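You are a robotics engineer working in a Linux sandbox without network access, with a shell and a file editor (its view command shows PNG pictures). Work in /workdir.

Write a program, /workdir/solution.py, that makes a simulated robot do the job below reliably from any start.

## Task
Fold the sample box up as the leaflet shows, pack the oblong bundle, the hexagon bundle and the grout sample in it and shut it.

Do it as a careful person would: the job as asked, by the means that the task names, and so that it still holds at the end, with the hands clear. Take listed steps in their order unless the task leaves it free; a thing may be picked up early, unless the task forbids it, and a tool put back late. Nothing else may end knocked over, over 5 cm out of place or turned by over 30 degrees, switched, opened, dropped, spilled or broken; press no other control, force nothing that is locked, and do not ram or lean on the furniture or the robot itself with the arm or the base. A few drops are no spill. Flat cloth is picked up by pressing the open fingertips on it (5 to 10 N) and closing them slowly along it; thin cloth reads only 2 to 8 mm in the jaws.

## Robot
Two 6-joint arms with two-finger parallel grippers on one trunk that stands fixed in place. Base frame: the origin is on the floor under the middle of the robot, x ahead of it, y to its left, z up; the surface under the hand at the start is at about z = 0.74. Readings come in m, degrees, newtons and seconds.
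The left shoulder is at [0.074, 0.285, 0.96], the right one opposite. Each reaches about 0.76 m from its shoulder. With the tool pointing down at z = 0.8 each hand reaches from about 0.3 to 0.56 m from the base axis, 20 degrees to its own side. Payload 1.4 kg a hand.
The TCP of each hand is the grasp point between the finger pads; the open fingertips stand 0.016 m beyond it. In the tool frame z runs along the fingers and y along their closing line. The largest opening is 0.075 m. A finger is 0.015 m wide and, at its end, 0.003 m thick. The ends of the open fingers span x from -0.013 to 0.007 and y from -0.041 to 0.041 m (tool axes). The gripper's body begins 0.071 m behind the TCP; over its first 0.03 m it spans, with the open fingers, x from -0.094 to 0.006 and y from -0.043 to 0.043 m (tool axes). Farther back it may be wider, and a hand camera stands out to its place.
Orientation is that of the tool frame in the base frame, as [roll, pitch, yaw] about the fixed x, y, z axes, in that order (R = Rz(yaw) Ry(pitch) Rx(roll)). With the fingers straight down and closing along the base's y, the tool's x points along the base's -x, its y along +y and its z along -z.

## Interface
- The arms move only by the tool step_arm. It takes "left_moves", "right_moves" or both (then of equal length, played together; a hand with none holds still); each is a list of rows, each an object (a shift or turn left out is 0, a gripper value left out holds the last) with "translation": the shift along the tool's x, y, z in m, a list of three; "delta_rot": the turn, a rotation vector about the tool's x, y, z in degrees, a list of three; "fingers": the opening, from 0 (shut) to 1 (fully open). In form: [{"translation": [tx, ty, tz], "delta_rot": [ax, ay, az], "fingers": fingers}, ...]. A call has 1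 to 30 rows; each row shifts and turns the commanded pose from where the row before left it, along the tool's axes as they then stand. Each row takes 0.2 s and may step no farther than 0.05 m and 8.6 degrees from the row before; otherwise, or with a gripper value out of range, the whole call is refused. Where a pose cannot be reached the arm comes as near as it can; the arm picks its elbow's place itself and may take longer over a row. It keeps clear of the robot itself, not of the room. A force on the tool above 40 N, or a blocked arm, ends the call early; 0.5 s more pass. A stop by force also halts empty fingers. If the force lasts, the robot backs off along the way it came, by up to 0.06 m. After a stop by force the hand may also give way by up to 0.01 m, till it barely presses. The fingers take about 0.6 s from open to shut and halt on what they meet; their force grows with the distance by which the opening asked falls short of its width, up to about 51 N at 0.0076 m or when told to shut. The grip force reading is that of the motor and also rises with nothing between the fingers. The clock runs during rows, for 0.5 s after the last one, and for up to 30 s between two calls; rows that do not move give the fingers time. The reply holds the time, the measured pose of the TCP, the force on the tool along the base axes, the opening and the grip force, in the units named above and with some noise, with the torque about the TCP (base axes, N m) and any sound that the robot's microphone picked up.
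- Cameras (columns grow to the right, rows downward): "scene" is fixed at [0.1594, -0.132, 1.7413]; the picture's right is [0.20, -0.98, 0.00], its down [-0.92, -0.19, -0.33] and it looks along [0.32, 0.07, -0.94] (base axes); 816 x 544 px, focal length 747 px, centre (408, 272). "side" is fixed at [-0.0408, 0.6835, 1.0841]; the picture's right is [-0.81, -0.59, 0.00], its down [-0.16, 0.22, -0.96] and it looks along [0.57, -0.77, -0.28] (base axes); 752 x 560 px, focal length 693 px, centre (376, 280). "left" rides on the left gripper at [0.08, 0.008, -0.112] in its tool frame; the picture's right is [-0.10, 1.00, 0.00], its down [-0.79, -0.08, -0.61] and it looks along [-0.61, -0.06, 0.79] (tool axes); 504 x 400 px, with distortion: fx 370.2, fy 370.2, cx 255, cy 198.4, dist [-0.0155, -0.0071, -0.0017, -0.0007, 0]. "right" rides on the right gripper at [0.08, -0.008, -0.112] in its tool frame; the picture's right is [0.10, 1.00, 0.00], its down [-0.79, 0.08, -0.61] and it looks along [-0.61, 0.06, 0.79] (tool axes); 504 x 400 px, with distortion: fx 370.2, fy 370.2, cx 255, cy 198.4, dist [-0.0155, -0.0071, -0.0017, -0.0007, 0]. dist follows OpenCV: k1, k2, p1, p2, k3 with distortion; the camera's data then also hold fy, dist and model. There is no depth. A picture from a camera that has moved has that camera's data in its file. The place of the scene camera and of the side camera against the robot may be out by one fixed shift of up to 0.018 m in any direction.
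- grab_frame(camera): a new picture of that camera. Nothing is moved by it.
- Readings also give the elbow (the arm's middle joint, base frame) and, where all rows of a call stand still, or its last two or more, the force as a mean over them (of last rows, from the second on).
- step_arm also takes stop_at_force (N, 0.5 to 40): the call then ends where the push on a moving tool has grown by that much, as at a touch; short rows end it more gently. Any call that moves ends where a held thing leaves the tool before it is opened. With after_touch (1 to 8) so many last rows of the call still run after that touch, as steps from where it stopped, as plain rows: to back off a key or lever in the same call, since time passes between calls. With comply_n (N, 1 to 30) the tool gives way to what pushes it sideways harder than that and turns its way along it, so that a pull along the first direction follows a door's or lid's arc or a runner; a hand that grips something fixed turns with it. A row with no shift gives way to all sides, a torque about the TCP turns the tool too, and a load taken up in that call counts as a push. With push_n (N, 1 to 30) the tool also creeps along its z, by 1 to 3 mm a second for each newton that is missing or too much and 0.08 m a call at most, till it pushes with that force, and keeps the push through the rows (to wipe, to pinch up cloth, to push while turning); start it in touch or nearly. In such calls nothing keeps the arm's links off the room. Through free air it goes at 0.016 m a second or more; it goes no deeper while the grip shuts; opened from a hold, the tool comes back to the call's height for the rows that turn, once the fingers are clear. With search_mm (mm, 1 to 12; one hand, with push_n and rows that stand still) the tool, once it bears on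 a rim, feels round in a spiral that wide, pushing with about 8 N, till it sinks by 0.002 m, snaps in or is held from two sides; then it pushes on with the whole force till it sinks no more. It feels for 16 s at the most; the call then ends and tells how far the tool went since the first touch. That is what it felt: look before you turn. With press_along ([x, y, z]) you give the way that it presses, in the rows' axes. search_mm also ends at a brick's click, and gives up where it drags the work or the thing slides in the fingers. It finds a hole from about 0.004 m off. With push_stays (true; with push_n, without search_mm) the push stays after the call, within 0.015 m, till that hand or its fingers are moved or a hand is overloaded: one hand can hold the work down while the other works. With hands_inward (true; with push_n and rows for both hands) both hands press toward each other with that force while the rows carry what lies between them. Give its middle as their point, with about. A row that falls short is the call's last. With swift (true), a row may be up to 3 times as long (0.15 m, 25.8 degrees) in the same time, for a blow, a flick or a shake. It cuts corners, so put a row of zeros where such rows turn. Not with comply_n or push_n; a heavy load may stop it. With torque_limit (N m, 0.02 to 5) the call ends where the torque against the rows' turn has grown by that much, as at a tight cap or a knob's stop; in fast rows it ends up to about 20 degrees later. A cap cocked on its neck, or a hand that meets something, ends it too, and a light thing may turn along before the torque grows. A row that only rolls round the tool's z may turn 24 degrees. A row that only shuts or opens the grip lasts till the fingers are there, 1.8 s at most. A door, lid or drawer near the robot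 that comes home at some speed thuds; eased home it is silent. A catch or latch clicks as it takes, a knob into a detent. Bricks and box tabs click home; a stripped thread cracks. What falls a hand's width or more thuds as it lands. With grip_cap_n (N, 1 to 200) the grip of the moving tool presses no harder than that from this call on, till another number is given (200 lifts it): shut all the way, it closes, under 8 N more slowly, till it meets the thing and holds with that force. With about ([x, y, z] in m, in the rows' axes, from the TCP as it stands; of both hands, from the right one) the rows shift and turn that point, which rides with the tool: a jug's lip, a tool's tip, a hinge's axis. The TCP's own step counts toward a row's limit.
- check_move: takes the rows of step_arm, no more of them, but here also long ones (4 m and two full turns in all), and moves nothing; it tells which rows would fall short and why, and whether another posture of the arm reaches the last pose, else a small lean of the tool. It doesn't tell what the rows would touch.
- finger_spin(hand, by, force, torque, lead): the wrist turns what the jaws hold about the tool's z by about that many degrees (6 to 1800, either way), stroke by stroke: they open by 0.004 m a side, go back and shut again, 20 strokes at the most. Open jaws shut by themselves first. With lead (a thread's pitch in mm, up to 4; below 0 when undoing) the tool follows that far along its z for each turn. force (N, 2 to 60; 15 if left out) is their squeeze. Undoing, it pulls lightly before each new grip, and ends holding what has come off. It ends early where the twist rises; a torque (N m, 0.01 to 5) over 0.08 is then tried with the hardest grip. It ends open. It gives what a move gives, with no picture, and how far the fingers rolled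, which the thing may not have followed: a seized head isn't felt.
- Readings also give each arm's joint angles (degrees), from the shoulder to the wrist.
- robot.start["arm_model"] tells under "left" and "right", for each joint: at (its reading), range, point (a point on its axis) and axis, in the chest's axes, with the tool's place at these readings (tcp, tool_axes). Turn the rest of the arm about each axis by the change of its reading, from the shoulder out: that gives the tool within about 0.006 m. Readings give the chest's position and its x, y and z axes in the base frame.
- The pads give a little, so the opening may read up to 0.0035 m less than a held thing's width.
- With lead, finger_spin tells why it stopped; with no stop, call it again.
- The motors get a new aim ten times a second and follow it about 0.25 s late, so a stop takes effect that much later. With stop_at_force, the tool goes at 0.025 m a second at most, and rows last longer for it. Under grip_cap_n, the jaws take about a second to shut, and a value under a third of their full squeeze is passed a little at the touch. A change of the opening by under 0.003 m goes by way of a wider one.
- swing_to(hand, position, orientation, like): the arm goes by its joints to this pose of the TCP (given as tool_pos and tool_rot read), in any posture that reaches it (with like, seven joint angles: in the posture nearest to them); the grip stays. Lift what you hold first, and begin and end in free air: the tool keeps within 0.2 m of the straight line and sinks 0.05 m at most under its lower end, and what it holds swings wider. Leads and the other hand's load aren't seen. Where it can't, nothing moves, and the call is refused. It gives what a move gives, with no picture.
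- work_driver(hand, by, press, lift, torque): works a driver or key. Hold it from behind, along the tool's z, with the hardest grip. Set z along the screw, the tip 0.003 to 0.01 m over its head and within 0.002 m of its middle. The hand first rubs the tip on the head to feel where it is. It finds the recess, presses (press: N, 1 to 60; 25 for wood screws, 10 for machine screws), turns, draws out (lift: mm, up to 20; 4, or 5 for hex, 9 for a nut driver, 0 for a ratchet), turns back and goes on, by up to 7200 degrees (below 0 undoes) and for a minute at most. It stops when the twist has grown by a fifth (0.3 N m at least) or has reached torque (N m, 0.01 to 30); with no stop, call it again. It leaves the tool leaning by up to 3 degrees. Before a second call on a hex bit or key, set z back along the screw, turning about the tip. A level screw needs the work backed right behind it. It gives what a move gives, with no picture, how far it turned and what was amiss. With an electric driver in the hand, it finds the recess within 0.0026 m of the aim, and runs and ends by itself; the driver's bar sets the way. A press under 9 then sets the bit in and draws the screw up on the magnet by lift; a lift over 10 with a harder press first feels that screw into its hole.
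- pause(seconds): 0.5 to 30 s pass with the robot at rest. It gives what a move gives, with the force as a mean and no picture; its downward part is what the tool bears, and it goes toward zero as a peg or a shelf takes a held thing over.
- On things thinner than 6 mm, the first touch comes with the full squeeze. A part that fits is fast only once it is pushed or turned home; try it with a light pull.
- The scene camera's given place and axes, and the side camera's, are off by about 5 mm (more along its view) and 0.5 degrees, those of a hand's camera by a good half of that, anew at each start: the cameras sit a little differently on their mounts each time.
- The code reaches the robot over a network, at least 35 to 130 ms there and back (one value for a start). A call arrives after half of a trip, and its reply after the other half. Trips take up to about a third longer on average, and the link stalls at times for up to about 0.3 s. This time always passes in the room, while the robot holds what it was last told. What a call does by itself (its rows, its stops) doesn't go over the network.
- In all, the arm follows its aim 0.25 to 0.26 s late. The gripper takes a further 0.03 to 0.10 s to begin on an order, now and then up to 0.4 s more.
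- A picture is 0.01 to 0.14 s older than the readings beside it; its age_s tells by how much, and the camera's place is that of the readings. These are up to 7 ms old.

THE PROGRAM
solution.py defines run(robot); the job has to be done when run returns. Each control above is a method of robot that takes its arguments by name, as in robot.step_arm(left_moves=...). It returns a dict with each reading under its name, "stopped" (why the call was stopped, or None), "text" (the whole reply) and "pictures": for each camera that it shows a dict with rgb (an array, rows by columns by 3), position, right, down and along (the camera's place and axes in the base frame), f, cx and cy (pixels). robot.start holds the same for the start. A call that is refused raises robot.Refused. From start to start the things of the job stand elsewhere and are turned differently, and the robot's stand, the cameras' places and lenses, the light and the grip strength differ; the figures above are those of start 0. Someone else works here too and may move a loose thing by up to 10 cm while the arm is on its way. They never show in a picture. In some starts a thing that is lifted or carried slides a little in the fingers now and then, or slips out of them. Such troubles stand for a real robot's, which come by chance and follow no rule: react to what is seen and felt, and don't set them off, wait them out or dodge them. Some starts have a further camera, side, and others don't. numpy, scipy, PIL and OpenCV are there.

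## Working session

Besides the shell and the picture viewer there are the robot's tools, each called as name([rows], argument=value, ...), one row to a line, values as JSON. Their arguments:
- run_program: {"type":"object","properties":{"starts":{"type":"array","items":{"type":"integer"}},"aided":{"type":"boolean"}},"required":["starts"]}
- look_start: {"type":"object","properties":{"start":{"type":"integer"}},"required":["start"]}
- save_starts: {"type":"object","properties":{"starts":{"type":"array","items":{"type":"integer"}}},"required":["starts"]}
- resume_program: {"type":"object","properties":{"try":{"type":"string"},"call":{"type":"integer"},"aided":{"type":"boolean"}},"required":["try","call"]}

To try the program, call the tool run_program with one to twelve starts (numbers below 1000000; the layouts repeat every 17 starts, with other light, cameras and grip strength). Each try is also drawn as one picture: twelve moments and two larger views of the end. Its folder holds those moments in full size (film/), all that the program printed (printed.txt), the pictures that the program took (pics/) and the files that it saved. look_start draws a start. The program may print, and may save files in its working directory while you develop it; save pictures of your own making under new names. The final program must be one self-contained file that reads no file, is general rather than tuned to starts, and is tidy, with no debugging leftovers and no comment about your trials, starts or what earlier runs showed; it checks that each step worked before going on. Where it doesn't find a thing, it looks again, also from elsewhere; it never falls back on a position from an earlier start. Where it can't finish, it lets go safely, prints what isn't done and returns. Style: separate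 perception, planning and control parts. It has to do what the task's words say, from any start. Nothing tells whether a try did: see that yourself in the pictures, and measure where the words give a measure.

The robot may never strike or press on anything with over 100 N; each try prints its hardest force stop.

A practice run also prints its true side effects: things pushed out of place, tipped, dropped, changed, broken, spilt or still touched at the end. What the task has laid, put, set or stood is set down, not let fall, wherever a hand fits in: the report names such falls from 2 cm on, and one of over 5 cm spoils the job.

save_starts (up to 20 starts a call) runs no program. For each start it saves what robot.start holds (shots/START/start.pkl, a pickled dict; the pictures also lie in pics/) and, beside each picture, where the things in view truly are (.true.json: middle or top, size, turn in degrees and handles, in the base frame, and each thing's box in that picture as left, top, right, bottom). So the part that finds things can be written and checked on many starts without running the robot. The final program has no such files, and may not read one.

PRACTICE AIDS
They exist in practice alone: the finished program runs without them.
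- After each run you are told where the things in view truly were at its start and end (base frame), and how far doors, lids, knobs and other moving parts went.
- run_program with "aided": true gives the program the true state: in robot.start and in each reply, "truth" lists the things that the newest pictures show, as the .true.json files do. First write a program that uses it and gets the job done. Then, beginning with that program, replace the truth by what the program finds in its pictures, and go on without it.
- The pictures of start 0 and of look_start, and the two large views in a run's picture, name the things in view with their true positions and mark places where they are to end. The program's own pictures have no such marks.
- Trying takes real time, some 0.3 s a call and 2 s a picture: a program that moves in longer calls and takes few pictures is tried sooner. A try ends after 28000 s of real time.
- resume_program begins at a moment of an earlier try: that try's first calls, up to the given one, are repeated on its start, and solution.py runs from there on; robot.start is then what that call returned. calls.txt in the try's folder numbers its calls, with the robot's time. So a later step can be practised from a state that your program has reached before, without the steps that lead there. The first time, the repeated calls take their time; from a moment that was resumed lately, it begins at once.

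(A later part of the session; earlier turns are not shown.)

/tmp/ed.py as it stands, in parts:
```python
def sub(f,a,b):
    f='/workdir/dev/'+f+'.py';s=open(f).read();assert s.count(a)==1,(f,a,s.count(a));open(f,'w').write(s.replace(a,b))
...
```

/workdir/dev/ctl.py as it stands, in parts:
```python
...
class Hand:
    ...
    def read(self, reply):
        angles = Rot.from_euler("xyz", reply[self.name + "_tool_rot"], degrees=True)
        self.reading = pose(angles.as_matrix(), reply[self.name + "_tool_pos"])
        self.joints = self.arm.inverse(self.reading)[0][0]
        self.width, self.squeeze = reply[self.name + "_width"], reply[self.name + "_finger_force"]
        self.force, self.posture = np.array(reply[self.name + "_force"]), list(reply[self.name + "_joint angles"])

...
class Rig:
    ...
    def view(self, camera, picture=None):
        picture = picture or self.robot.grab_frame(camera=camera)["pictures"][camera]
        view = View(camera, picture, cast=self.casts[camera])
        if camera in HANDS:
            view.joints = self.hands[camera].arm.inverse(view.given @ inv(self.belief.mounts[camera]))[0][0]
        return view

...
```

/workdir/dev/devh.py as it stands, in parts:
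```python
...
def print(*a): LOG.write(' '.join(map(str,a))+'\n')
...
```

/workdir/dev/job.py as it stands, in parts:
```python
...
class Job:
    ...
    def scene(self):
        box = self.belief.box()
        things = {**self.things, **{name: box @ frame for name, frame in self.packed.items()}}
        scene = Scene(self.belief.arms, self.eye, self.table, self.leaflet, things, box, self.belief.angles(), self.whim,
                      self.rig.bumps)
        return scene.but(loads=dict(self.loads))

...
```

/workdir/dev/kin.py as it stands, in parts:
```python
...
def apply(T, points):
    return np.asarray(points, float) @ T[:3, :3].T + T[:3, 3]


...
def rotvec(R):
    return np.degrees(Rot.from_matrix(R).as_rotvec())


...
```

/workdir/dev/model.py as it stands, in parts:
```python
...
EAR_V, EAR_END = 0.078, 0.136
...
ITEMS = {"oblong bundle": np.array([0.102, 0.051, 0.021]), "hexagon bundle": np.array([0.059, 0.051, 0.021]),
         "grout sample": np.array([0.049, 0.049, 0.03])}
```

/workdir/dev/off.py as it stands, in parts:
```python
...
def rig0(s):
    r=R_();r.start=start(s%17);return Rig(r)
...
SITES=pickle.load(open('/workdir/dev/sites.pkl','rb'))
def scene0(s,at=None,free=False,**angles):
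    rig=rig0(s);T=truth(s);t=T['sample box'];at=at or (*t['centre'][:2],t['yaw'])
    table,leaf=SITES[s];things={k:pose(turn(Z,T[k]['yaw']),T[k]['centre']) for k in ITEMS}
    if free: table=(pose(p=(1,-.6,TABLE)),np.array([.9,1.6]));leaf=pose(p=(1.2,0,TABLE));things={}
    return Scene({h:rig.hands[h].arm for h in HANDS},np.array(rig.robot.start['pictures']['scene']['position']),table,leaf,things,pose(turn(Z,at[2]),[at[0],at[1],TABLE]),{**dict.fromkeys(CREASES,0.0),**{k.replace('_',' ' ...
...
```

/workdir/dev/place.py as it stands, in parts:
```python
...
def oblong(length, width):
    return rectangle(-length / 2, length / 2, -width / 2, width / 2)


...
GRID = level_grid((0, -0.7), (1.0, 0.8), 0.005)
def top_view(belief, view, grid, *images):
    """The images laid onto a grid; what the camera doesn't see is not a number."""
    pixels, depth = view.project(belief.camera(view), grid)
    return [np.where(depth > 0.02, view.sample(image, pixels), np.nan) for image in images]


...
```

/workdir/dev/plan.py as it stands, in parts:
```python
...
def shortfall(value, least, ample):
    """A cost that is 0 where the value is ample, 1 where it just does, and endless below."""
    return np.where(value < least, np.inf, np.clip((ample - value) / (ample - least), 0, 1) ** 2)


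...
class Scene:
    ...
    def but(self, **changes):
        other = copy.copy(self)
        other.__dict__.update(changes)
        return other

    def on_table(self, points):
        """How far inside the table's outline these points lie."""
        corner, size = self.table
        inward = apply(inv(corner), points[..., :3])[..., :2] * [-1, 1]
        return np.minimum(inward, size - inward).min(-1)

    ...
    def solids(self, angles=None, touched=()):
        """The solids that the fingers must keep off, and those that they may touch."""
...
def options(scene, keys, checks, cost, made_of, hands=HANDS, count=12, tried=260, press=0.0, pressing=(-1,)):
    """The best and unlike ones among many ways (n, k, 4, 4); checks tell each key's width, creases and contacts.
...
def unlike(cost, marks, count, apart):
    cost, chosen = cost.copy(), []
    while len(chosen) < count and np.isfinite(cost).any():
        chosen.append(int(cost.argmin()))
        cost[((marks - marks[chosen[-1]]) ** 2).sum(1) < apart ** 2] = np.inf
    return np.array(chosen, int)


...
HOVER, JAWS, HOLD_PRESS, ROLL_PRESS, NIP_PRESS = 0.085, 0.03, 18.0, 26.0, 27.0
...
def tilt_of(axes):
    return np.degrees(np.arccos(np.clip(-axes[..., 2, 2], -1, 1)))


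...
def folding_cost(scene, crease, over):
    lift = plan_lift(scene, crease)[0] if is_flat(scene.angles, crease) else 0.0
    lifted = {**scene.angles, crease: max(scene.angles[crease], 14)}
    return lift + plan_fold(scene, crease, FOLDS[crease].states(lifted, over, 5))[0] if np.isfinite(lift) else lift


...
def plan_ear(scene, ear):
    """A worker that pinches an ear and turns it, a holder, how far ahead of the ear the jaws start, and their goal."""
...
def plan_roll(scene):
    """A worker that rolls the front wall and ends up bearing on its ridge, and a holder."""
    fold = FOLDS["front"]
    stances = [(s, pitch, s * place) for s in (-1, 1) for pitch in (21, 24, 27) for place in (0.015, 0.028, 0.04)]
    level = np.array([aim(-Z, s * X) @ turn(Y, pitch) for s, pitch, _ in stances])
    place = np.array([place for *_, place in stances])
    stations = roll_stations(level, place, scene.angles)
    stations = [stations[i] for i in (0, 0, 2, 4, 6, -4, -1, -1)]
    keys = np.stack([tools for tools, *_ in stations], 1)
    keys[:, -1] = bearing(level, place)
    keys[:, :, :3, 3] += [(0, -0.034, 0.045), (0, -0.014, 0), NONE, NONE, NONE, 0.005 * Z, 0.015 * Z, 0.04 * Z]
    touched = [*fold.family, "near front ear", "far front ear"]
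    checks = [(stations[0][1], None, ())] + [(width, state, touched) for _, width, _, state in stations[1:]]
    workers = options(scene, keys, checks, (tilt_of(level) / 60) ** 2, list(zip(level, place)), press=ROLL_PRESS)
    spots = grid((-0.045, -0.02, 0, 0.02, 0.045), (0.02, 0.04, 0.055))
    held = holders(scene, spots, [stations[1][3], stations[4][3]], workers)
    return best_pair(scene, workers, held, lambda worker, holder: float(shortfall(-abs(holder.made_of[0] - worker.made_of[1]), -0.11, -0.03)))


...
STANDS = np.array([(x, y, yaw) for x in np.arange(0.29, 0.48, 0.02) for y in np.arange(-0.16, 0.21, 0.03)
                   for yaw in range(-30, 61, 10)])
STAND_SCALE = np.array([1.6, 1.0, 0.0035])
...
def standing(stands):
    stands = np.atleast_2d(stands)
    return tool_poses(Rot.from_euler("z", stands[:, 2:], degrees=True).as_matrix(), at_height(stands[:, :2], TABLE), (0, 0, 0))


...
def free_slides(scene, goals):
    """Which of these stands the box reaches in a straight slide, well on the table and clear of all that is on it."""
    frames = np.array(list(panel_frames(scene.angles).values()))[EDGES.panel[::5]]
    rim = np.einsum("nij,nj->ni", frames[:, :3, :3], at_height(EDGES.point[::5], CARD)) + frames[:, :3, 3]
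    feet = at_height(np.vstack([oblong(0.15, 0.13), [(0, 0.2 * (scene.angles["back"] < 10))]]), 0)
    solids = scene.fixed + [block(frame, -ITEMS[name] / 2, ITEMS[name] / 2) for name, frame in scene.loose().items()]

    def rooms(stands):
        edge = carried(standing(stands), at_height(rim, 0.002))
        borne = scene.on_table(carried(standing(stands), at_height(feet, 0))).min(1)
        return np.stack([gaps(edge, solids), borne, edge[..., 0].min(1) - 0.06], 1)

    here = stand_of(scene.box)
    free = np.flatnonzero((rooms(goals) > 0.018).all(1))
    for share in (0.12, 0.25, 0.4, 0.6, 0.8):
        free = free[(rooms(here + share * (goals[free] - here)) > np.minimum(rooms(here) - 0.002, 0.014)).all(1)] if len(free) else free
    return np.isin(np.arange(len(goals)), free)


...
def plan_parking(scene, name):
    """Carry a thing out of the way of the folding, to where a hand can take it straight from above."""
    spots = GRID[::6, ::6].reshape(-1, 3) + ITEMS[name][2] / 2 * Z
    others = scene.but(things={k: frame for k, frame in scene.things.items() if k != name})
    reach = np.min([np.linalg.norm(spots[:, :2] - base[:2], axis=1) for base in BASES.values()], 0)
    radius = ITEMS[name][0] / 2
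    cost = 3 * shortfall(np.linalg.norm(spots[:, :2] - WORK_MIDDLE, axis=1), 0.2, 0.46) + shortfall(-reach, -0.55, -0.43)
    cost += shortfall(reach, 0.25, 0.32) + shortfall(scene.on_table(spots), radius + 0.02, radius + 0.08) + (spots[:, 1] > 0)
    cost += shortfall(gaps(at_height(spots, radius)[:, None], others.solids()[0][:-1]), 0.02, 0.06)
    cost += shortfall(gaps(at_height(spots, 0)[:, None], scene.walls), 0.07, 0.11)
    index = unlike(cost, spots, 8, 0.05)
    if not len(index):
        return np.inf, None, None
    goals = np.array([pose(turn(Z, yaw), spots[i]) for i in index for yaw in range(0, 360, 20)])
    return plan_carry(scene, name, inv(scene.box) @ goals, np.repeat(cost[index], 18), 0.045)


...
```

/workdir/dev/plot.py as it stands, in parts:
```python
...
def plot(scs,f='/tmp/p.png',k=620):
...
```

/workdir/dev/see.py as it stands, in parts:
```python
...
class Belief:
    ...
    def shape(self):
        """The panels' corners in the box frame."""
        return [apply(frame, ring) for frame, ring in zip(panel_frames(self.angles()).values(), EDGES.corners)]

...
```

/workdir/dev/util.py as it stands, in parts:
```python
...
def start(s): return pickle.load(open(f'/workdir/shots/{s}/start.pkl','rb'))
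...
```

```bash
cd /workdir/dev && cat place.py off.py sim.py plot.py; cat ctl.py
```

```text
# ----------------------------------------------------------------------------- perception: patterns on level planes

LEAFLET = (0.193, 0.42, 0.265)


def rectangle(x0, x1, y0, y1):
    return np.array([(x0, y0), (x1, y0), (x1, y1), (x0, y1)], float)


def oblong(length, width):
    return rectangle(-length / 2, length / 2, -width / 2, width / 2)


def disc(radius, corners=24):
    return radius * np.array([turn(Z, 360 * k / corners)[:2, 0] for k in range(corners)])


def level_grid(low, high, cell, height=TABLE):
    """Points on a level plane; rows follow y, columns x."""
    return np.stack(np.broadcast_arrays(*np.meshgrid(*(np.arange(a, b, cell) for a, b in zip(low, high))), height), -1)


GRID = level_grid((0, -0.7), (1.0, 0.8), 0.005)


def top_view(belief, view, grid, *images):
    """The images laid onto a grid; what the camera doesn't see is not a number."""
    pixels, depth = view.project(belief.camera(view), grid)
    return [np.where(depth > 0.02, view.sample(image, pixels), np.nan) for image in images]


def best_fit(layers, grid, yaws, allowed=True):
    """Lay patterns of weighted outlines over their maps, at every place and turn; gives the best score and its pose."""
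    cell, best = grid[0, 1, 0] - grid[0, 0, 0], (-np.inf, None)
    half = int(max(np.linalg.norm(ring, axis=1).max() for _, rings in layers for ring, _ in rings) / cell) + 2
    padded = [np.pad(np.float32(kind), half) for kind, _ in layers]
    for yaw in yaws:
        score, most = 0, 0
        for kind, (_, rings) in zip(padded, layers):
            pattern = np.zeros((2 * half + 1,) * 2, np.float32)
            for ring, weight in rings:
                cv2.fillPoly(pattern, [np.int32(16 * (ring @ turn(Z, yaw)[:2, :2].T / cell + half))], weight, shift=4)
            score, most = score + cv2.matchTemplate(kind, pattern, cv2.TM_CCORR), most + np.abs(pattern).sum()
        score = np.where(allowed, score / most, -1)
        at = np.unravel_index(score.argmax(), score.shape)
        best = max(best, (score[at], pose(turn(Z, yaw), grid[at])), key=lambda fit: fit[0])
    return best


def find_blank(belief, view):
    """Search the whole table for the flat blank; gives the share of it that was seen, and its pose."""
    tint, = top_view(belief, view, GRID, view.tint)
    rings = [ring for *_, ring in PANELS.values()]
    around = [(cv2.convexHull(np.float32(ring[:, None] + disc(0.022, 8)).reshape(-1, 2))[:, 0], -1) for ring in rings]
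    return best_fit([(1.0 * (tint > 0.25) - (tint < -0.15), around + [(ring, 1) for ring in rings])], GRID, range(-180, 180, 3))


def find_site(belief, views):
    """The table's pose and size, and the pose of the leaflet (x from its front foot to the back), or None."""
    blue, pale = np.zeros((2, *GRID.shape[:2]), bool)
    for view in views:
        tint, light = top_view(belief, view, GRID, view.tint, view.light)
        blue |= (tint < -0.27) & (light > 4.0)
        pale |= (tint > -0.16) & (light > 4.3)
    local = apply(inv(belief.box()), GRID.reshape(-1, 3))[:, :2]
    blank = np.any([EDGES.inside(i, local, 0.008) for i in range(len(PANELS))], 0).reshape(blue.shape)
    blue = cv2.morphologyEx(np.uint8(blue), cv2.MORPH_OPEN, np.ones((3, 3))) > 0
    labels = cv2.connectedComponents(cv2.dilate(np.uint8(blue | blank), np.ones((5, 5))))[1]
    blue &= labels == labels[blank][0]
    table = fit_table(GRID[blue & (cv2.erode(np.uint8(blue), np.ones((3, 3))) == 0)])
    half = LEAFLET[1] / 2
    rings = [(rectangle(-0.03, 0.06, -half - 0.05, half + 0.05), 1), (rectangle(0, 0.06, -half, half), -1)]
    near = np.linalg.norm(GRID - belief.box()[:3, 3], axis=2) < 0.42
    score, leaflet = best_fit([(np.where(blue | blank, 1, -1.0 * pale), rings)], GRID, range(-80, 81, 2), near)
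    return table, (leaflet if score > 0.5 else None)


def fit_table(rim):
    """The rectangle around these points of its rim: the pose of its corner between the walls, and its size."""

    def fit(yaw):
        points = (rim @ turn(Z, yaw))[:, :2]
        low, high = np.percentile(points, (1, 99), axis=0)
        support = np.exp(-(np.abs(points[:, [0, 0, 1]] - [low[0], high[0], low[1]]).min(1) / 0.007) ** 2).sum()
        return support, pose(turn(Z, yaw), turn(Z, yaw) @ [high[0], low[1], TABLE]), high - low

    return max(map(fit, range(-50, 61)), key=lambda found: found[0])[1:]


# What each thing's top shows: for each colour, outlines where it is (+) and where it is not (-).
TOPS = {"oblong bundle": {"green": [(oblong(0.114, 0.063), -0.5), (oblong(0.102, 0.051), 1), (oblong(0.023, 0.063), 0)],
                          "white": [(oblong(0.04, 0.048), -1), (oblong(0.022, 0.051), 1)]},
        "hexagon bundle": {"white": [(oblong(0.055, 0.075), -0.4), (oblong(0.046, 0.051), -1), (oblong(0.029, 0.051), 1)],
                           "slate": [(disc(0.028, 6), 1), (oblong(0.032, 0.06), 0)]},
        "grout sample": {"cobalt": [(disc(0.031), -0.5), (disc(0.0245), 1), (oblong(0.035, 0.017), 0)],
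                         "white": [(disc(0.0245), -0.5), (oblong(0.034, 0.016), 1)]}}


def colour_maps(belief, view, grid):
    """For each colour: 1 where the grid shows it, -1 where it shows another, 0 where it is dark or unseen."""
    tint, light, green = top_view(belief, view, grid, view.tint, view.light, view.green)
    slate = (view.tint < -0.25) & (view.tint > -0.6) & (view.light > 4.0)
    bright = (np.median(view.light[slate]) if slate.sum() > 500 else 4.7) + 0.2
    letters = np.ones((int(0.004 / (grid[0, 1, 0] - grid[0, 0, 0])) // 2 * 2 + 1,) * 2)
    white = cv2.morphologyEx(np.uint8((light > bright) & (np.abs(tint) < 0.22) & (green < 0.12)), cv2.MORPH_CLOSE, letters) > 0
    masks = {"white": white, "green": green > 0.22, "cobalt": tint < -0.62,
             "slate": (tint < -0.17) & (tint > -0.62) & (green < 0.15) & ~white}
    return {colour: np.where(mask, 1, -1.0 * (light > 3.9)) for colour, mask in masks.items()}


def find_thing(belief, view, name, around, reach, base=TABLE):
    """How well a thing's top is seen within reach of a place, and the pose of its middle."""
    height, found, yaws = ITEMS[name][2], around, np.arange(0, 180, 10)
    for cell, span in ((0.002, reach), (0.0007, 0.006)):
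        grid = level_grid(found[:2] - span - 0.065, found[:2] + span + 0.065, cell, base + height)
        maps = colour_maps(belief, view, grid)
        score, frame = best_fit([(maps[colour], rings) for colour, rings in TOPS[name].items()], grid, yaws,
                                np.abs(grid - found)[..., :2].max(2) < span)
        found, yaws = frame[:3, 3], rotvec(frame[:3, :3])[2] + np.arange(-8, 9, 2)
    return score, shifted(frame, -height / 2 * Z)
import sys,glob,pickle;sys.path.insert(0,'/workdir/dev')
from util import *
for f in('kin','model','shape','see','track','place','plan','ctl'): exec(open(f'/workdir/dev/{f}.py').read())
np.set_printoptions(precision=1,suppress=True,linewidth=200)
class R_:pass
def rig0(s):
    r=R_();r.start=start(s%17);return Rig(r)
def load(run,n,cam='*'):
    f=glob.glob(f'/workdir/runs/{run:03d}_*/v{n:03d}_{cam}.pkl')[0];d=pickle.load(open(f,'rb'));v=d['view']
    G=v['given'];view=View(v['name'],dict(rgb=v['rgb'],right=G[:3,0],down=G[:3,1],along=G[:3,2],position=G[:3,3],f=v['f'],fy=v['focal'][1],cx=v['centre'][0]+.5,cy=v['centre'][1]+.5,dist=v['dist']),v['joints'])
    return view,d
SITES=pickle.load(open('/workdir/dev/sites.pkl','rb'))
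def scene0(s,at=None,free=False,**angles):
    rig=rig0(s);T=truth(s);t=T['sample box'];at=at or (*t['centre'][:2],t['yaw'])
    table,leaf=SITES[s];things={k:pose(turn(Z,T[k]['yaw']),T[k]['centre']) for k in ITEMS}
    if free: table=(pose(p=(1,-.6,TABLE)),np.array([.9,1.6]));leaf=pose(p=(1.2,0,TABLE));things={}
    return Scene({h:rig.hands[h].arm for h in HANDS},np.array(rig.robot.start['pictures']['scene']['position']),table,leaf,things,pose(turn(Z,at[2]),[at[0],at[1],TABLE]),{**dict.fromkeys(CREASES,0.0),**{k.replace('_',' '):v for k,v in angles.items()}})
def say(o):
    if o is None: return '-'
    R=o.keys[1][:3,:3];return f"{o.hand[0]} c={o.cost:.2f} at={np.round(np.array(o.made_of[1] if isinstance(o.made_of,tuple) else o.made_of)*1000)} tilt={tilt_of(R):.0f} az={np.degrees(np.arctan2(-R[1,2],-R[0,2])):.0f} x={np.degrees(np.arctan2(R[1,0],R[0,0])):.0f}"
# offline walk through all steps: python3 dev/sim.py layouts...
exec(open('/workdir/dev/off.py').read())
import time
def fold_cost(c,over):
    def f(sc):
        l=plan_lift(sc,c)[0] if sc.angles[c]<5 else 0
        return l+plan_fold(sc,c,FOLDS[c].states({**sc.angles,c:max(14,sc.angles[c])},over,5))[0] if np.isfinite(l) else l
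    return f
def walk(s):
    sc=scene0(s);out=[];t0=time.time()
    def park(n):
        c,pick,put=plan_parking(sc,n)
        if pick: sc.things[n]=sc.box@put.made_of
        out.append('park %s %.1f %s'%(n[0],c,pick and (pick.hand[0],round(tilt_of(pick.keys[1])),*(sc.things[n][:2,3]*100).round().astype(int).tolist())))
    for n in sorted(ITEMS,key=lambda n:np.linalg.norm(sc.things[n][:2,3]-WORK_MIDDLE)):
        if np.linalg.norm(sc.things[n][:2,3]-WORK_MIDDLE)<.36: park(n)
    def do(w,f,good,**after):
        st=plan_stand(sc,w,f,good);tag=''
        if st is not None:
            g=standing(st)[0];tag='@%d,%d,%d%s'%(st[0]*100+.5,round(st[1]*100),st[2],'' if plan_slide(sc,g)[1] else '!2legs');sc.box=g
            for n in sc.things:
                if n in packed: sc.things[n]=g@packed[n]
        out.append('%s %.1f%s'%(''.join(x[0] for x in w.split()) if ' ' in w else w,f(sc),tag));sc.angles.update({k.replace('_',' '):v for k,v in after.items()})
    packed={}
    for c in sorted(('near','far'),key=lambda c:fold_cost(c,162)(sc)): do(c,fold_cost(c,162),2,**{c:87})
    for e in ('near front ear','far front ear','near back ear','far back ear'): do(e,lambda sc:plan_ear(sc,e)[0],1.5,**{e:85})
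    do('front',fold_cost('front',72),2,front=33,top=7,inner=12)
    do('roll',lambda sc:plan_roll(sc)[0],1,front=90,top=81,inner=98)
    for c in ('far wing','near wing'): do(c,fold_cost(c,162),2,**{c:98})
    do("flap",fold_cost("flap",112),2,flap=60)
    do('lid',lambda sc:plan_lid_lift(sc)[0],1.6,back=16,lid=2)
    do('back',fold_cost('back',92),2,back=48,lid=5)
    for n in ITEMS:
        c,pick,put=plan_packing(sc,n)
        if c>2.5: park(n);c,pick,put=plan_packing(sc,n)
        out.append('pack %s %.1f'%(n[0],c))
        if pick: sc.things[n]=sc.box@put.made_of;packed[n]=put.made_of
    do("shut",shutting_cost,1.8,**RAISED);do("shut",lambda sc:plan_tuck(sc)[0],2.0)
    print(s,'%ds'%(time.time()-t0),'; '.join(out),flush=True)
if __name__=='__main__':
    for s in sys.argv[1:]: walk(int(s))
# plot(scenes) -> /tmp/p.png top view
def plot(scs,f='/tmp/p.png',k=620):
    ims=[]
    for sc in scs:
        im=np.full((int(1.05*k),int(1.3*k),3),255,np.uint8);P=lambda p:np.int32(np.column_stack([(.7-np.atleast_2d(p)[:,1])*k,(1.0-np.atleast_2d(p)[:,0])*k]))
        cv2.fillPoly(im,[P(apply(sc.table[0],at_height(rectangle(-sc.table[1][0],0,0,sc.table[1][1]),0)))],(230,200,170))
        for x in np.arange(0,1.01,.1): cv2.line(im,*map(tuple,P(np.array([[x,-.6],[x,.7]])).tolist()),(200,200,200))
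        for y in np.arange(-.6,.71,.1): cv2.line(im,*map(tuple,P(np.array([[0,y],[1,y]])).tolist()),(200,200,200) if abs(y)>.01 else (100,100,100))
        for n,F in panel_frames(sc.angles,sc.box).items(): cv2.polylines(im,[P(apply(F,at_height(PANELS[n][3],0)))],True,(0,90,160))
        cv2.polylines(im,[P(apply(sc.leaflet,at_height(rectangle(0,LEAFLET[0],-LEAFLET[1]/2,LEAFLET[1]/2),0)))],True,(0,0,0),2)
        cv2.polylines(im,[P(apply(sc.table[0],at_height(np.array([[-1.5,0],[0,0],[0,1.5]]),0)))],False,(0,0,255),2)
        for n,F in sc.things.items(): cv2.polylines(im,[P(apply(F,at_height(oblong(*ITEMS[n][:2]),0)))],True,(0,130,0),2);cv2.putText(im,n[0],tuple(P(F[:3,3])[0].tolist()),0,.5,(0,0,0))
        for b in BASES.values():
            for r in (.48,.66): cv2.circle(im,tuple(P(b)[0].tolist()),int(r*k),(160,0,160))
        ims.append(im)
    cv2.imwrite(f,np.hstack(ims))


# ----------------------------------------------------------------------------- control

FRICTION_LAG = np.array([0.3, 0.8, 0.6, 0.6, 0.5, 0.5])


def as_row(change, fingers):
    return {"translation": change[:3, 3].tolist(), "delta_rot": rotvec(change[:3, :3]).tolist(), "fingers": fingers}


class Step:
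    """A true pose for the tool, the force it is to exert there (at a point given in tool axes) and its opening."""

    def __init__(self, tool, force=(0, 0, 0), at=(0, 0, TIP), fingers=None):
        self.tool, self.force, self.at, self.fingers = tool, np.array(force, float), np.array(at, float), fingers

    def rows_to(self, other, speed):
        way = np.linalg.norm(other.tool[:3, 3] - self.tool[:3, 3])
        angle = np.linalg.norm(rotvec(self.tool[:3, :3].T @ other.tool[:3, :3]))
        way = max(way, 0 if None in (self.fingers, other.fingers) else abs(self.fingers - other.fingers) * OPEN / 2)
        return max(way / (0.2 * speed), angle / min(8.0, 2.5 + 40 * speed), np.linalg.norm(other.force - self.force) / 5, 1)

    def toward(self, other, share):
        mix = lambda a, b: a + (b - a) * share
        fingers = other.fingers if None in (self.fingers, other.fingers) else mix(self.fingers, other.fingers)
        return Step(blend(self.tool, other.tool, share), mix(self.force, other.force), mix(self.at, other.at), fingers)


class Hand:
    """One arm: turns true poses into commands, making up for its joints' offsets, friction and softness."""

    def __init__(self, name, arm, reading):
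        self.name, self.arm = name, arm
        self.read(reading)
        self.command, self.aimed, self.way = self.reading, self.joints, np.zeros(6)
        self.lag = np.array([-FRICTION_LAG, FRICTION_LAG])
        self.trim = np.zeros(6)
        self.last, self.asked = None, 1.0

    def read(self, reply):
        angles = Rot.from_euler("xyz", reply[self.name + "_tool_rot"], degrees=True)
        self.reading = pose(angles.as_matrix(), reply[self.name + "_tool_pos"])
        self.joints = self.arm.inverse(self.reading)[0][0]
        self.width, self.squeeze = reply[self.name + "_width"], reply[self.name + "_finger_force"]
        self.force, self.posture = np.array(reply[self.name + "_force"]), list(reply[self.name + "_joint angles"])

    def load(self, joints, step):
        """The joints' deflection (degrees) that exerts the step's force."""
        points, axes = self.arm.axes(joints)
        return np.cross(axes, apply(step.tool, step.at) - points) @ step.force / STIFFNESS

    def force_for(self, shift):
        """The force that would bend the arm so far at the last step's point."""
        points, axes = self.arm.axes(self.joints)
        levers = np.cross(axes, apply(self.last.tool, self.last.at) - points)
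        return np.linalg.solve(levers.T / np.degrees(STIFFNESS) @ levers + 0.0003 * np.eye(3), shift)

    def row(self, step, error):
        true = self.arm.inverse(step.tool)[0][0]
        joints = true - error
        change = joints - self.aimed
        self.way = np.clip(self.way + change / 0.15, -1, 1)
        self.trim *= np.exp(-np.abs(change) / 3)
        self.aimed, self.last = joints, step
        lead = self.lag[0] + (self.lag[1] - self.lag[0]) * (self.way + 1) / 2
        limits = self.arm.range
        goal = np.clip(joints + lead + self.trim + self.load(true, step), limits[:, 0] + 0.3, limits[:, 1] - 0.3)
        return self.arm.forward(goal)


class Rig:
    """The robot with what it believes: moves both arms along true poses and takes pictures."""

    def __init__(self, robot):
        self.robot, start = robot, robot.start
        chest = pose(np.array(start["chest axes"]).T, start["chest position"])
        self.hands = {h: Hand(h, Arm(start["arm_model"][h], chest), start) for h in HANDS}
        self.casts = {name: View(name, picture).cast() for name, picture in start["pictures"].items()}
        mounts = {h: inv(self.hands[h].reading) @ View(h, start["pictures"][h]).given for h in HANDS}
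        self.belief = Belief({h: self.hands[h].arm for h in HANDS}, mounts)
        self.clicks, self.bumps, self.unsure = 0, 0, set()

    def tool(self, name):
        hand = self.hands[name]
        return hand.arm.forward(hand.joints + self.belief.joint_error(name))

    def view(self, camera, picture=None):
        picture = picture or self.robot.grab_frame(camera=camera)["pictures"][camera]
        view = View(camera, picture, cast=self.casts[camera])
        if camera in HANDS:
            view.joints = self.hands[camera].arm.inverse(view.given @ inv(self.belief.mounts[camera]))[0][0]
        return view

    def _fill(self, ways, speed):
        """Steps at the rows' pace, blended between the given ones; a shorter way waits at its end."""
        before = {name: self.hands[name].last or Step(self.tool(name)) for name in ways}
        steps = {name: [] for name in ways}
        for k in range(max(map(len, ways.values()))):
            after = {name: way[min(k, len(way) - 1)] for name, way in ways.items()}
            count = int(np.ceil(max(before[name].rows_to(after[name], speed) for name in ways) - 1e-6))
            for name in ways:
                steps[name] += [before[name].toward(after[name], (i + 1) / count) for i in range(count)]
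            before = after
        return steps

    def move(self, speed=0.15, options=None, **ways):
        """Move one hand or both through their steps. Tells why the move was stopped, if it was."""
        steps = self._fill({name: [s if isinstance(s, Step) else Step(s) for s in (way if isinstance(way, list) else [way])]
                            for name, way in ways.items()}, speed)
        goals, before = {}, {name: self.hands[name].joints for name in steps}
        for name, way in steps.items():
            hand, error = self.hands[name], self.belief.joint_error(name)
            goals[name] = [(hand.row(step, error), step.fingers) for step in way]
        stop = self._send(goals, options or {})
        for name in steps:
            self.belief.arm_moved(name, float(np.exp(-np.abs(self.hands[name].joints - before[name]).max() / 40)))
        return stop

    def _send(self, goals, options):
        rows = {name: [] for name in goals}
        for goal in zip(*goals.values()):
            deltas = [inv(self.hands[name].command) @ T for name, (T, _) in zip(goals, goal)]
            parts = int(max(max(np.linalg.norm(D[:3, 3]) / 0.049, np.linalg.norm(rotvec(D[:3, :3])) / 8.5) for D in deltas)) + 1
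            for name, (T, fingers) in zip(goals, goal):
                hand = self.hands[name]
                origin = hand.command
                if fingers is not None and (abs(fingers - hand.asked) * OPEN > 0.0031 or fingers in (0, 1)):
                    hand.asked = float(0 if fingers < 0.042 else 1 if fingers > 0.958 else fingers)
                for i in range(parts):
                    target = blend(origin, T, (i + 1) / parts)
                    D, hand.command = inv(hand.command) @ target, target
                    rows[name].append(as_row(D, hand.asked))
        for first in range(0, len(next(iter(rows.values()))), 30):
            reply = self.robot.step_arm(**{n + "_moves": r[first:first + 30] for n, r in rows.items()}, **options)
            self.note(reply)
            if reply["stopped"] or "out of reach" in reply["text"]:
                self.unsure = set(HANDS) - set(goals if "is now the measured one" in reply["text"] else ())
                self.regain()
                self.bumps += not reply["stopped"]
                return reply["stopped"] or "out of reach"
        return None

    def objects_to(self, ways, lead=0):
        """Whether the robot would cut these ways short to keep clear of itself; with lead, so many rows get it there first."""
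        rows = {}
        for name, way in ways.items():
            hand, picks = self.hands[name], np.unique(np.linspace(0, len(way) - 1, 28 - lead).astype(int))
            joints = hand.arm.inverse(np.array(way)[picks])[0] - self.belief.joint_error(name)
            poses = [hand.command] + [hand.arm.forward(q) for q in (*np.linspace(hand.aimed, joints[0], lead + 1)[1:], *joints)]
            rows[name + "_moves"] = [as_row(inv(A) @ B, hand.asked) for A, B in zip(poses, poses[1:])]
        try:
            short = re.findall(r"fall short: row ([\d, ]+)", self.robot.check_move(**rows)["text"])
        except self.robot.Refused:
            return not lead
        return any(int(row) > lead for row in re.findall(r"\d+", " ".join(short)))

    def wait(self, seconds):
        self.note(self.robot.pause(seconds=seconds))

    def note(self, reply):
        self.clicks += sum(line.count("click") for line in reply["text"].splitlines() if line.startswith("heard"))
        for hand in self.hands.values():
            hand.read(reply)

    def regain(self):
        """After a call that was cut short, make the measured poses the commanded ones, where the robot hasn't done so."""
        for hand in self.hands.values():
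            hand.command = hand.reading
        for name, hand in self.hands.items():
            if name in self.unsure:
                angles = Rot.from_matrix(hand.command[:3, :3]).as_euler("xyz", degrees=True).tolist()
                try:
                    self.note(self.robot.swing_to(hand=name, position=hand.command[:3, 3].tolist(), orientation=angles, like=hand.posture))
                    self.unsure.discard(name)
                except self.robot.Refused as refusal:
                    print("the %s arm's command is uncertain: %s" % (name, refusal))
            hand.aimed, hand.way, hand.trim, hand.last = hand.joints, np.zeros(6), np.zeros(6), Step(self.tool(name))

    def learn_friction(self, name):
        """After a free move: what each joint still lacks tells its friction in the direction it came from."""
        hand = self.hands[name]
        lack = np.clip(hand.aimed - hand.joints + hand.trim, -0.6, 0.6)
        hand.lag += 0.3 * lack * np.array([hand.way < -0.99, hand.way > 0.99])
        hand.trim -= 0.3 * lack * (np.abs(hand.way) > 0.99)

    def miss(self, name, point=(0, 0, TIP)):
        return apply(self.hands[name].last.tool, point) - apply(self.tool(name), point)

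    def settle(self, *names, within=0.0015, tries=3):
        """Nudge the joints that rest off their aim until the fingertips are where they were sent."""
        for _ in range(tries):
            goals = {}
            for name in names:
                if np.linalg.norm(self.miss(name)) > within:
                    hand, error = self.hands[name], self.belief.joint_error(name)
                    hand.row(hand.last, error)
                    lack = hand.aimed - hand.joints
                    lack = np.clip(lack, -1, 1) * (np.abs(lack) > 0.08)
                    same = np.sign(lack) * hand.way > 0.5
                    hand.trim += np.where(same, lack, 0.3 * lack)
                    hand.way = np.where(same | (lack == 0), hand.way, np.clip(hand.way + 1.4 * np.sign(lack), -1, 1))
                    goals[name] = [(hand.row(hand.last, error), None)]
            if not goals:
                return
            self._send(goals, {})
```

```bash
cd /workdir/dev && (OMP_NUM_THREADS=1 python3 sim.py 5 & OMP_NUM_THREADS=1 python3 sim.py 16; wait); python3 -c "
exec(open('off.py').read());exec(open('plot.py').read());plot([scene0(5),scene0(16)])"
```

```text
5 67s park h 2.4 ('l', 42, 33, 47); park g 2.4 ('r', 21, 60, -22); park o 6.9 ('l', 49, 57, -10); near 0.7; far 1.7; nfe 1.2; ffe inf; nbe 2.8@45,17,60; fbe 1.6@37,11,30; front 3.7@35,8,30; roll inf; fw 1.9@43,-1,40; nw 3.0@47,5,30; flap 2.4; lid 1.7; back 1.8@41,5,20; pack o 1.0; pack h 0.2; pack g 0.4; shut 1.5@41,2,30; shut 1.3
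16 70s park g 1.4 ('r', 14, 57, -28); park o 3.1 ('r', 14, 51, -16); park h inf None; near 0.9; far 2.1@33,5,20; nfe 1.0; ffe 1.0; nbe 2.1@37,8,30; fbe 1.8; front 2.5@31,11,20; roll 1.0@33,2,20; fw 2.7@43,-1,40; nw inf; flap 0.7@41,-4,20; lid 1.9; back 2.5; pack o 0.5; park h 3.5 ('r', 42, 51, -19); pack h 0.5; pack g 0.2; shut 1.3; shut 1.1
```

View /tmp/p.png

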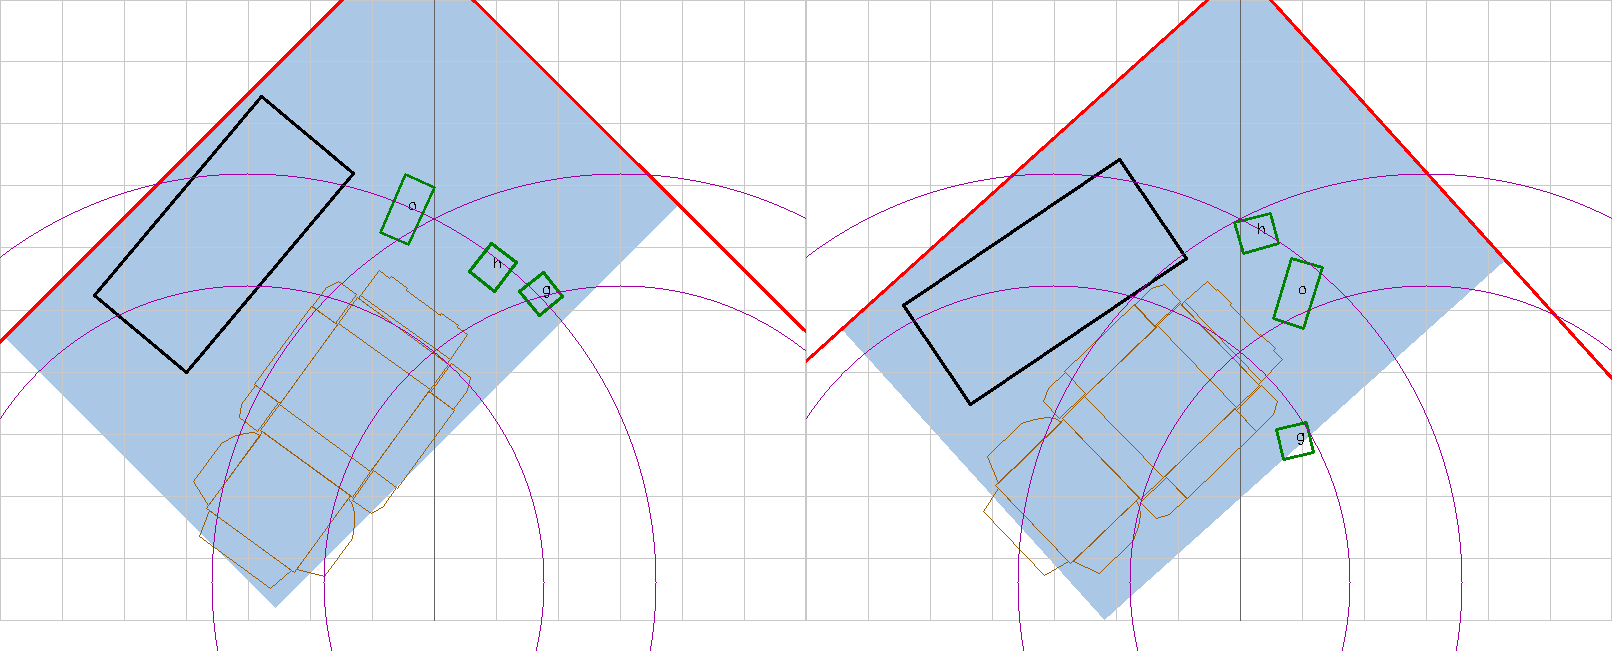

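```bash
cd /workdir/dev && cat > t9.py <<'E'
exec(open('/workdir/dev/off.py').read())
import time
s=int(sys.argv[1]);w=sys.argv[2]
A=dict(near=87,far=87,near_front_ear=85)
if w in('roll','nw'): A.update(far_front_ear=85,near_back_ear=85,far_back_ear=85,front=33,top=7,inner=12)
if w=='nw': A.update(front=90,top=81,inner=98,far_wing=98)
sc=scene0(s,**A)
P={5:{'o':(57,-10),'h':(33,47),'g':(60,-22)},16:{'g':(57,-28),'o':(51,-16)}}[s]
for n in ITEMS:
    if n[0] in P: sc.things[n][:2,3]=np.array(P[n[0]])/100
f={'ffe':lambda sc:plan_ear(sc,'far front ear')[0],'roll':lambda sc:plan_roll(sc)[0],'nw':lambda sc:folding_cost(sc,'near wing',162)}[w]
free=STANDS[free_slides(sc,STANDS)];print(len(free),'free')
idx=unlike(np.zeros(len(free)),free*STAND_SCALE,70,0.04)
res=sorted((f(sc.but(box=standing(st)[0])),*st) for st in free[idx])
print(s,w,len(idx),[('%.1f@%d,%d,%d'%(c,x*100+.5,round(y*100),a)) for c,x,y,a in res if c<9][:14])
E
export OMP_NUM_THREADS=1; (python3 t9.py 5 ffe; python3 t9.py 16 nw) & python3 t9.py 5 roll; wait
```

```text
61 free
5 roll 27 []
22 free
5 ffe 12 []
123 free
16 nw 51 []
```

```bash
cd /workdir/dev && cat > t9.py <<'E'
exec(open('/workdir/dev/off.py').read())
w=sys.argv[1]
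A=dict(near=87,far=87,near_front_ear=85)
if w in('roll','nw'): A.update(far_front_ear=85,near_back_ear=85,far_back_ear=85,front=33,top=7,inner=12)
if w=='nw': A.update(front=90,top=81,inner=98,far_wing=98)
f={'ffe':lambda sc:plan_ear(sc,'far front ear')[0],'roll':lambda sc:plan_roll(sc)[0],'nw':lambda sc:folding_cost(sc,'near wing',162)}[w]
print(w)
for yaw in eval(sys.argv[2]):
    print('yaw',yaw,' y=',[-.05,0,.05,.1,.15])
    for x in (.31,.35,.39,.43,.47):
        print('  ',x,' '.join('%4.1f'%f(scene0(5,(x,y,yaw),True,**A)) for y in (-.05,0,.05,.1,.15)))
E
export OMP_NUM_THREADS=1; (python3 t9.py ffe "(0,20,35,50)" > /tmp/a.txt; python3 t9.py nw "(0,20,35,50)" >>/tmp/a.txt) & python3 t9.py roll "(0,20,35,50)"; wait; cat /tmp/a.txt
```

```text
roll
yaw 0  y= [-0.05, 0, 0.05, 0.1, 0.15]
   0.31  1.1  1.7  1.6  1.3  inf
   0.35  0.7  0.7  1.2  1.8  inf
   0.39  0.6  0.8  1.3  inf  inf
   0.43  1.7  inf  inf  inf  inf
   0.47  inf  inf  inf  inf  inf
yaw 20  y= [-0.05, 0, 0.05, 0.1, 0.15]
   0.31  1.2  1.7  1.9  inf  inf
   0.35  1.2  0.9  inf  inf  inf
   0.39  1.2  inf  inf  inf  inf
   0.43  inf  inf  inf  inf  inf
   0.47  inf  inf  inf  inf  inf
yaw 35  y= [-0.05, 0, 0.05, 0.1, 0.15]
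   0.31  1.6  1.8  2.6  inf  inf
   0.35  1.5  2.1  inf  inf  inf
   0.39  inf  inf  inf  inf  inf
   0.43  inf  inf  inf  inf  inf
   0.47  inf  inf  inf  inf  inf
yaw 50  y= [-0.05, 0, 0.05, 0.1, 0.15]
   0.31  inf  inf  inf  inf  inf
   0.35  inf  inf  inf  inf  inf
   0.39  inf  inf  inf  inf  inf
   0.43  inf  inf  inf  inf  inf
   0.47  inf  inf  inf  inf  inf
ffe
yaw 0  y= [-0.05, 0, 0.05, 0.1, 0.15]
   0.31  0.9  1.0  1.2  1.6  3.0
   0.35  0.9  0.9  1.1  2.3  inf
   0.39  1.0  0.9  2.1  inf  inf
   0.43  1.1  2.1  inf  inf  inf
   0.47  2.7  inf  inf  inf  inf
yaw 20  y= [-0.05, 0, 0.05, 0.1, 0.15]
   0.31  0.9  0.9  1.2  2.1  inf
   0.35  1.0  1.2  1.6  4.2  inf
   0.39  1.3  1.7  inf  inf  inf
   0.43  2.4  inf  inf  inf  inf
   0.47  inf  inf  inf  inf  inf
yaw 35  y= [-0.05, 0, 0.05, 0.1, 0.15]
   0.31  1.3  1.3  1.8  inf  3.6
   0.35  1.3  1.6  inf  inf  inf
   0.39  2.2  inf  inf  inf  inf
   0.43  inf  inf  inf  inf  inf
   0.47  inf  inf  inf  inf  inf
yaw 50  y= [-0.05, 0, 0.05, 0.1, 0.15]
   0.31  2.5  3.4  inf  inf  inf
   0.35  2.3  inf  inf  inf  inf
   0.39  inf  inf  inf  inf  inf
   0.43  inf  inf  inf  inf  inf
   0.47  inf  inf  inf  inf  inf
nw
yaw 0  y= [-0.05, 0, 0.05, 0.1, 0.15]
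   0.31  inf  inf  inf  inf  inf
   0.35  inf  inf  inf  inf  inf
   0.39  inf  inf  inf  inf  inf
   0.43  2.3  2.7  3.3  3.8  inf
   0.47  1.4  2.1  2.6  4.1  inf
yaw 20  y= [-0.05, 0, 0.05, 0.1, 0.15]
   0.31  inf  inf  inf  inf  inf
   0.35  inf  inf  inf  inf  inf
   0.39  inf  inf  inf  inf  inf
   0.43  inf  inf  inf  inf  inf
   0.47  2.8  2.8  2.3  inf  inf
yaw 35  y= [-0.05, 0, 0.05, 0.1, 0.15]
   0.31  inf  inf  inf  inf  inf
   0.35  inf  inf  inf  inf  inf
   0.39  inf  inf  inf  inf  inf
   0.43  inf  inf  inf  inf  inf
   0.47  3.6  3.8  4.1  4.2  inf
yaw 50  y= [-0.05, 0, 0.05, 0.1, 0.15]
   0.31  inf  inf  inf  inf  inf
   0.35  inf  inf  inf  inf  inf
   0.39  inf  inf  inf  inf  inf
   0.43  inf  inf  inf  inf  inf
   0.47  inf  inf  inf  inf  inf
```

```bash
cd /workdir && ls shots/5 shots/5/pics 2>/dev/null; python3 -c "
import cv2,numpy as np,glob
ims=[cv2.imread(glob.glob('shots/%d/pics/*scene.png'%s)[0]) for s in (5,16)]
cv2.imwrite('/tmp/m.png',np.hstack(ims))"
```

```text
shots/5:
pics
start.pkl

shots/5/pics:
000_left.json
000_left.png
000_left.true.json
000_right.json
000_right.png
000_right.true.json
000_scene.json
000_scene.png
000_scene.true.json
000_side.json
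000_side.png
000_side.true.json
```

View /tmp/m.png

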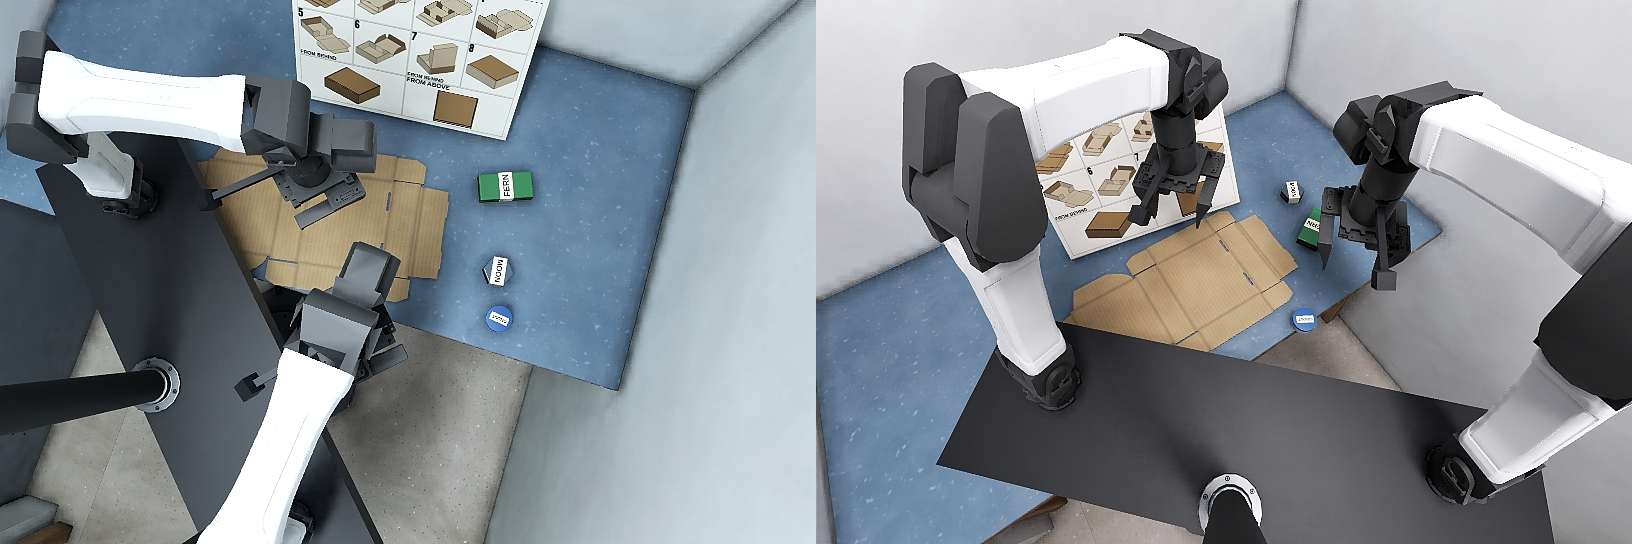

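```bash
cd /workdir/dev && cat /tmp/ed.py; python3 - <<'E'
exec(open('/tmp/ed.py').read())
sub('plan','np.vstack([oblong(0.15, 0.13), [(0, 0.2','np.vstack([oblong(0.085, 0.08), [(0, 0.2')
sub('plan','shortfall(-reach, -0.55, -0.43)','shortfall(-reach, -0.6, -0.43) * 1.5')
sub('plan','spots = GRID[::6, ::6]','spots = GRID[::4, ::4]')
sub('plan',"""others.solids()[0][:-1]), 0.02, 0.06)""","""others.solids()[0][:-1]), 0.016, 0.05)""")
sub('plan',"""    workers = options(scene, keys, checks, (tilt_of(level) / 60) ** 2, list(zip(level, place)), press=ROLL_PRESS)""",
"""    cost = (tilt_of(level) / 60) ** 2 + shortfall(scene.on_table(apply(scene.box, np.outer(place, X) - EAR_V * Y)), 0.015, 0.04)
    workers = options(scene, keys, checks, cost, list(zip(level, place)), press=ROLL_PRESS)""")
E
export OMP_NUM_THREADS=1; (python3 sim.py 5 & python3 sim.py 16; wait)
```

```text
def sub(f,a,b):
    f='/workdir/dev/'+f+'.py';s=open(f).read();assert s.count(a)==1,(f,a,s.count(a));open(f,'w').write(s.replace(a,b))
def between(f,a,b,new):
    f='/workdir/dev/'+f+'.py';s=open(f).read();assert s.count(a)==1,(f,a,s.count(a));i=s.index(a);j=s.index(b,i+1);open(f,'w').write(s[:i]+new+s[j:])
5 88s park h 2.2 ('l', 42, 34, 46); park g 2.3 ('r', 21, 60, -20); park o 6.1 ('l', 49, 60, -8); near 0.7; far 1.7; nfe 1.2; ffe 1.3@35,5,10; nbe 1.8; fbe 1.0; front 2.7@39,-1,20; roll 2.5@33,5,20; fw 1.9@43,-1,40; nw 4.5@41,-1,10; flap 0.8; lid 0.7; back 2.4; park o inf None; pack o inf; pack h 0.1; pack g 0.3; shut 1.8; shut 1.6
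16 113s park g 1.2 ('r', 14, 56, -28); park o 2.9 ('r', 28, 62, -16); park h 3.6 ('r', 42, 52, -20); near 0.9; far 2.3@35,2,40; nfe 1.0; ffe 1.0@35,-1,10; nbe 1.7; fbe 1.3; front 2.5@31,5,20; roll 0.8@35,-1,10; fw 2.3@41,-7,30; nw 5.0@41,-7,10; flap 0.4; lid 1.2; back 1.9@41,-1,20; pack o 0.8; pack h 0.3; pack g 0.2; shut 1.4; shut 1.3
```

```bash
cd /workdir/dev && grep -l sites.pkl *.py /tmp/*.py; python3 - <<'E'
exec(open('off.py').read())
for s in range(17): print(s,(SITES[s][0][0][:2,3]*100).round(),round(rotvec(SITES[s][0][0][:3,:3])[2]),(SITES[s][0][1]*100).round(),end=' | ')
ims=[]
for s in (5,16,0):
    rig=rig0(s);blue=np.zeros(GRID.shape[:2],bool)
    for c in ('scene','left','right'):
        v=rig.view(c,rig.robot.start['pictures'][c]);tint,light=top_view(rig.belief,v,GRID,v.tint,v.light);blue|=(tint<-.27)&(light>4)
    ims.append(cv2.resize(np.uint8(blue.T[::-1,::-1]*255),None,fx=2,fy=2));ims.append(np.full((400,6),128,np.uint8))
cv2.imwrite('/tmp/m.png',np.hstack(ims))
E
```

```text
off.py
/tmp/g.py
0 [ 86. -54.] 0 [ 62. 119.] | 1 [ 91. -54.] 0 [ 62. 123.] | 2 [ 86. -50.] 0 [ 62. 129.] | 3 [ 80. -44.] 0 [ 61. 119.] | 4 [ 79. -48.] 2 [ 61. 117.] | 5 [111.   4.] 45 [62. 92.] | 6 [ 87. -50.] -1 [ 63. 108.] | 7 [ 90. -55.] 0 [ 62. 129.] | 8 [ 87. -45.] 0 [ 62. 113.] | 9 [ 86. -54.] 0 [ 62. 111.] | 10 [ 83. -44.] 0 [ 63. 122.] | 11 [ 86. -49.] 1 [ 61. 128.] | 12 [ 89. -45.] 0 [ 61. 119.] | 13 [ 90. -59.] 0 [ 62. 127.] | 14 [ 79. -55.] -1 [ 62. 129.] | 15 [ 81. -50.] 0 [ 62. 129.] | 16 [105.  -0.] 42 [63. 87.] | 
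```

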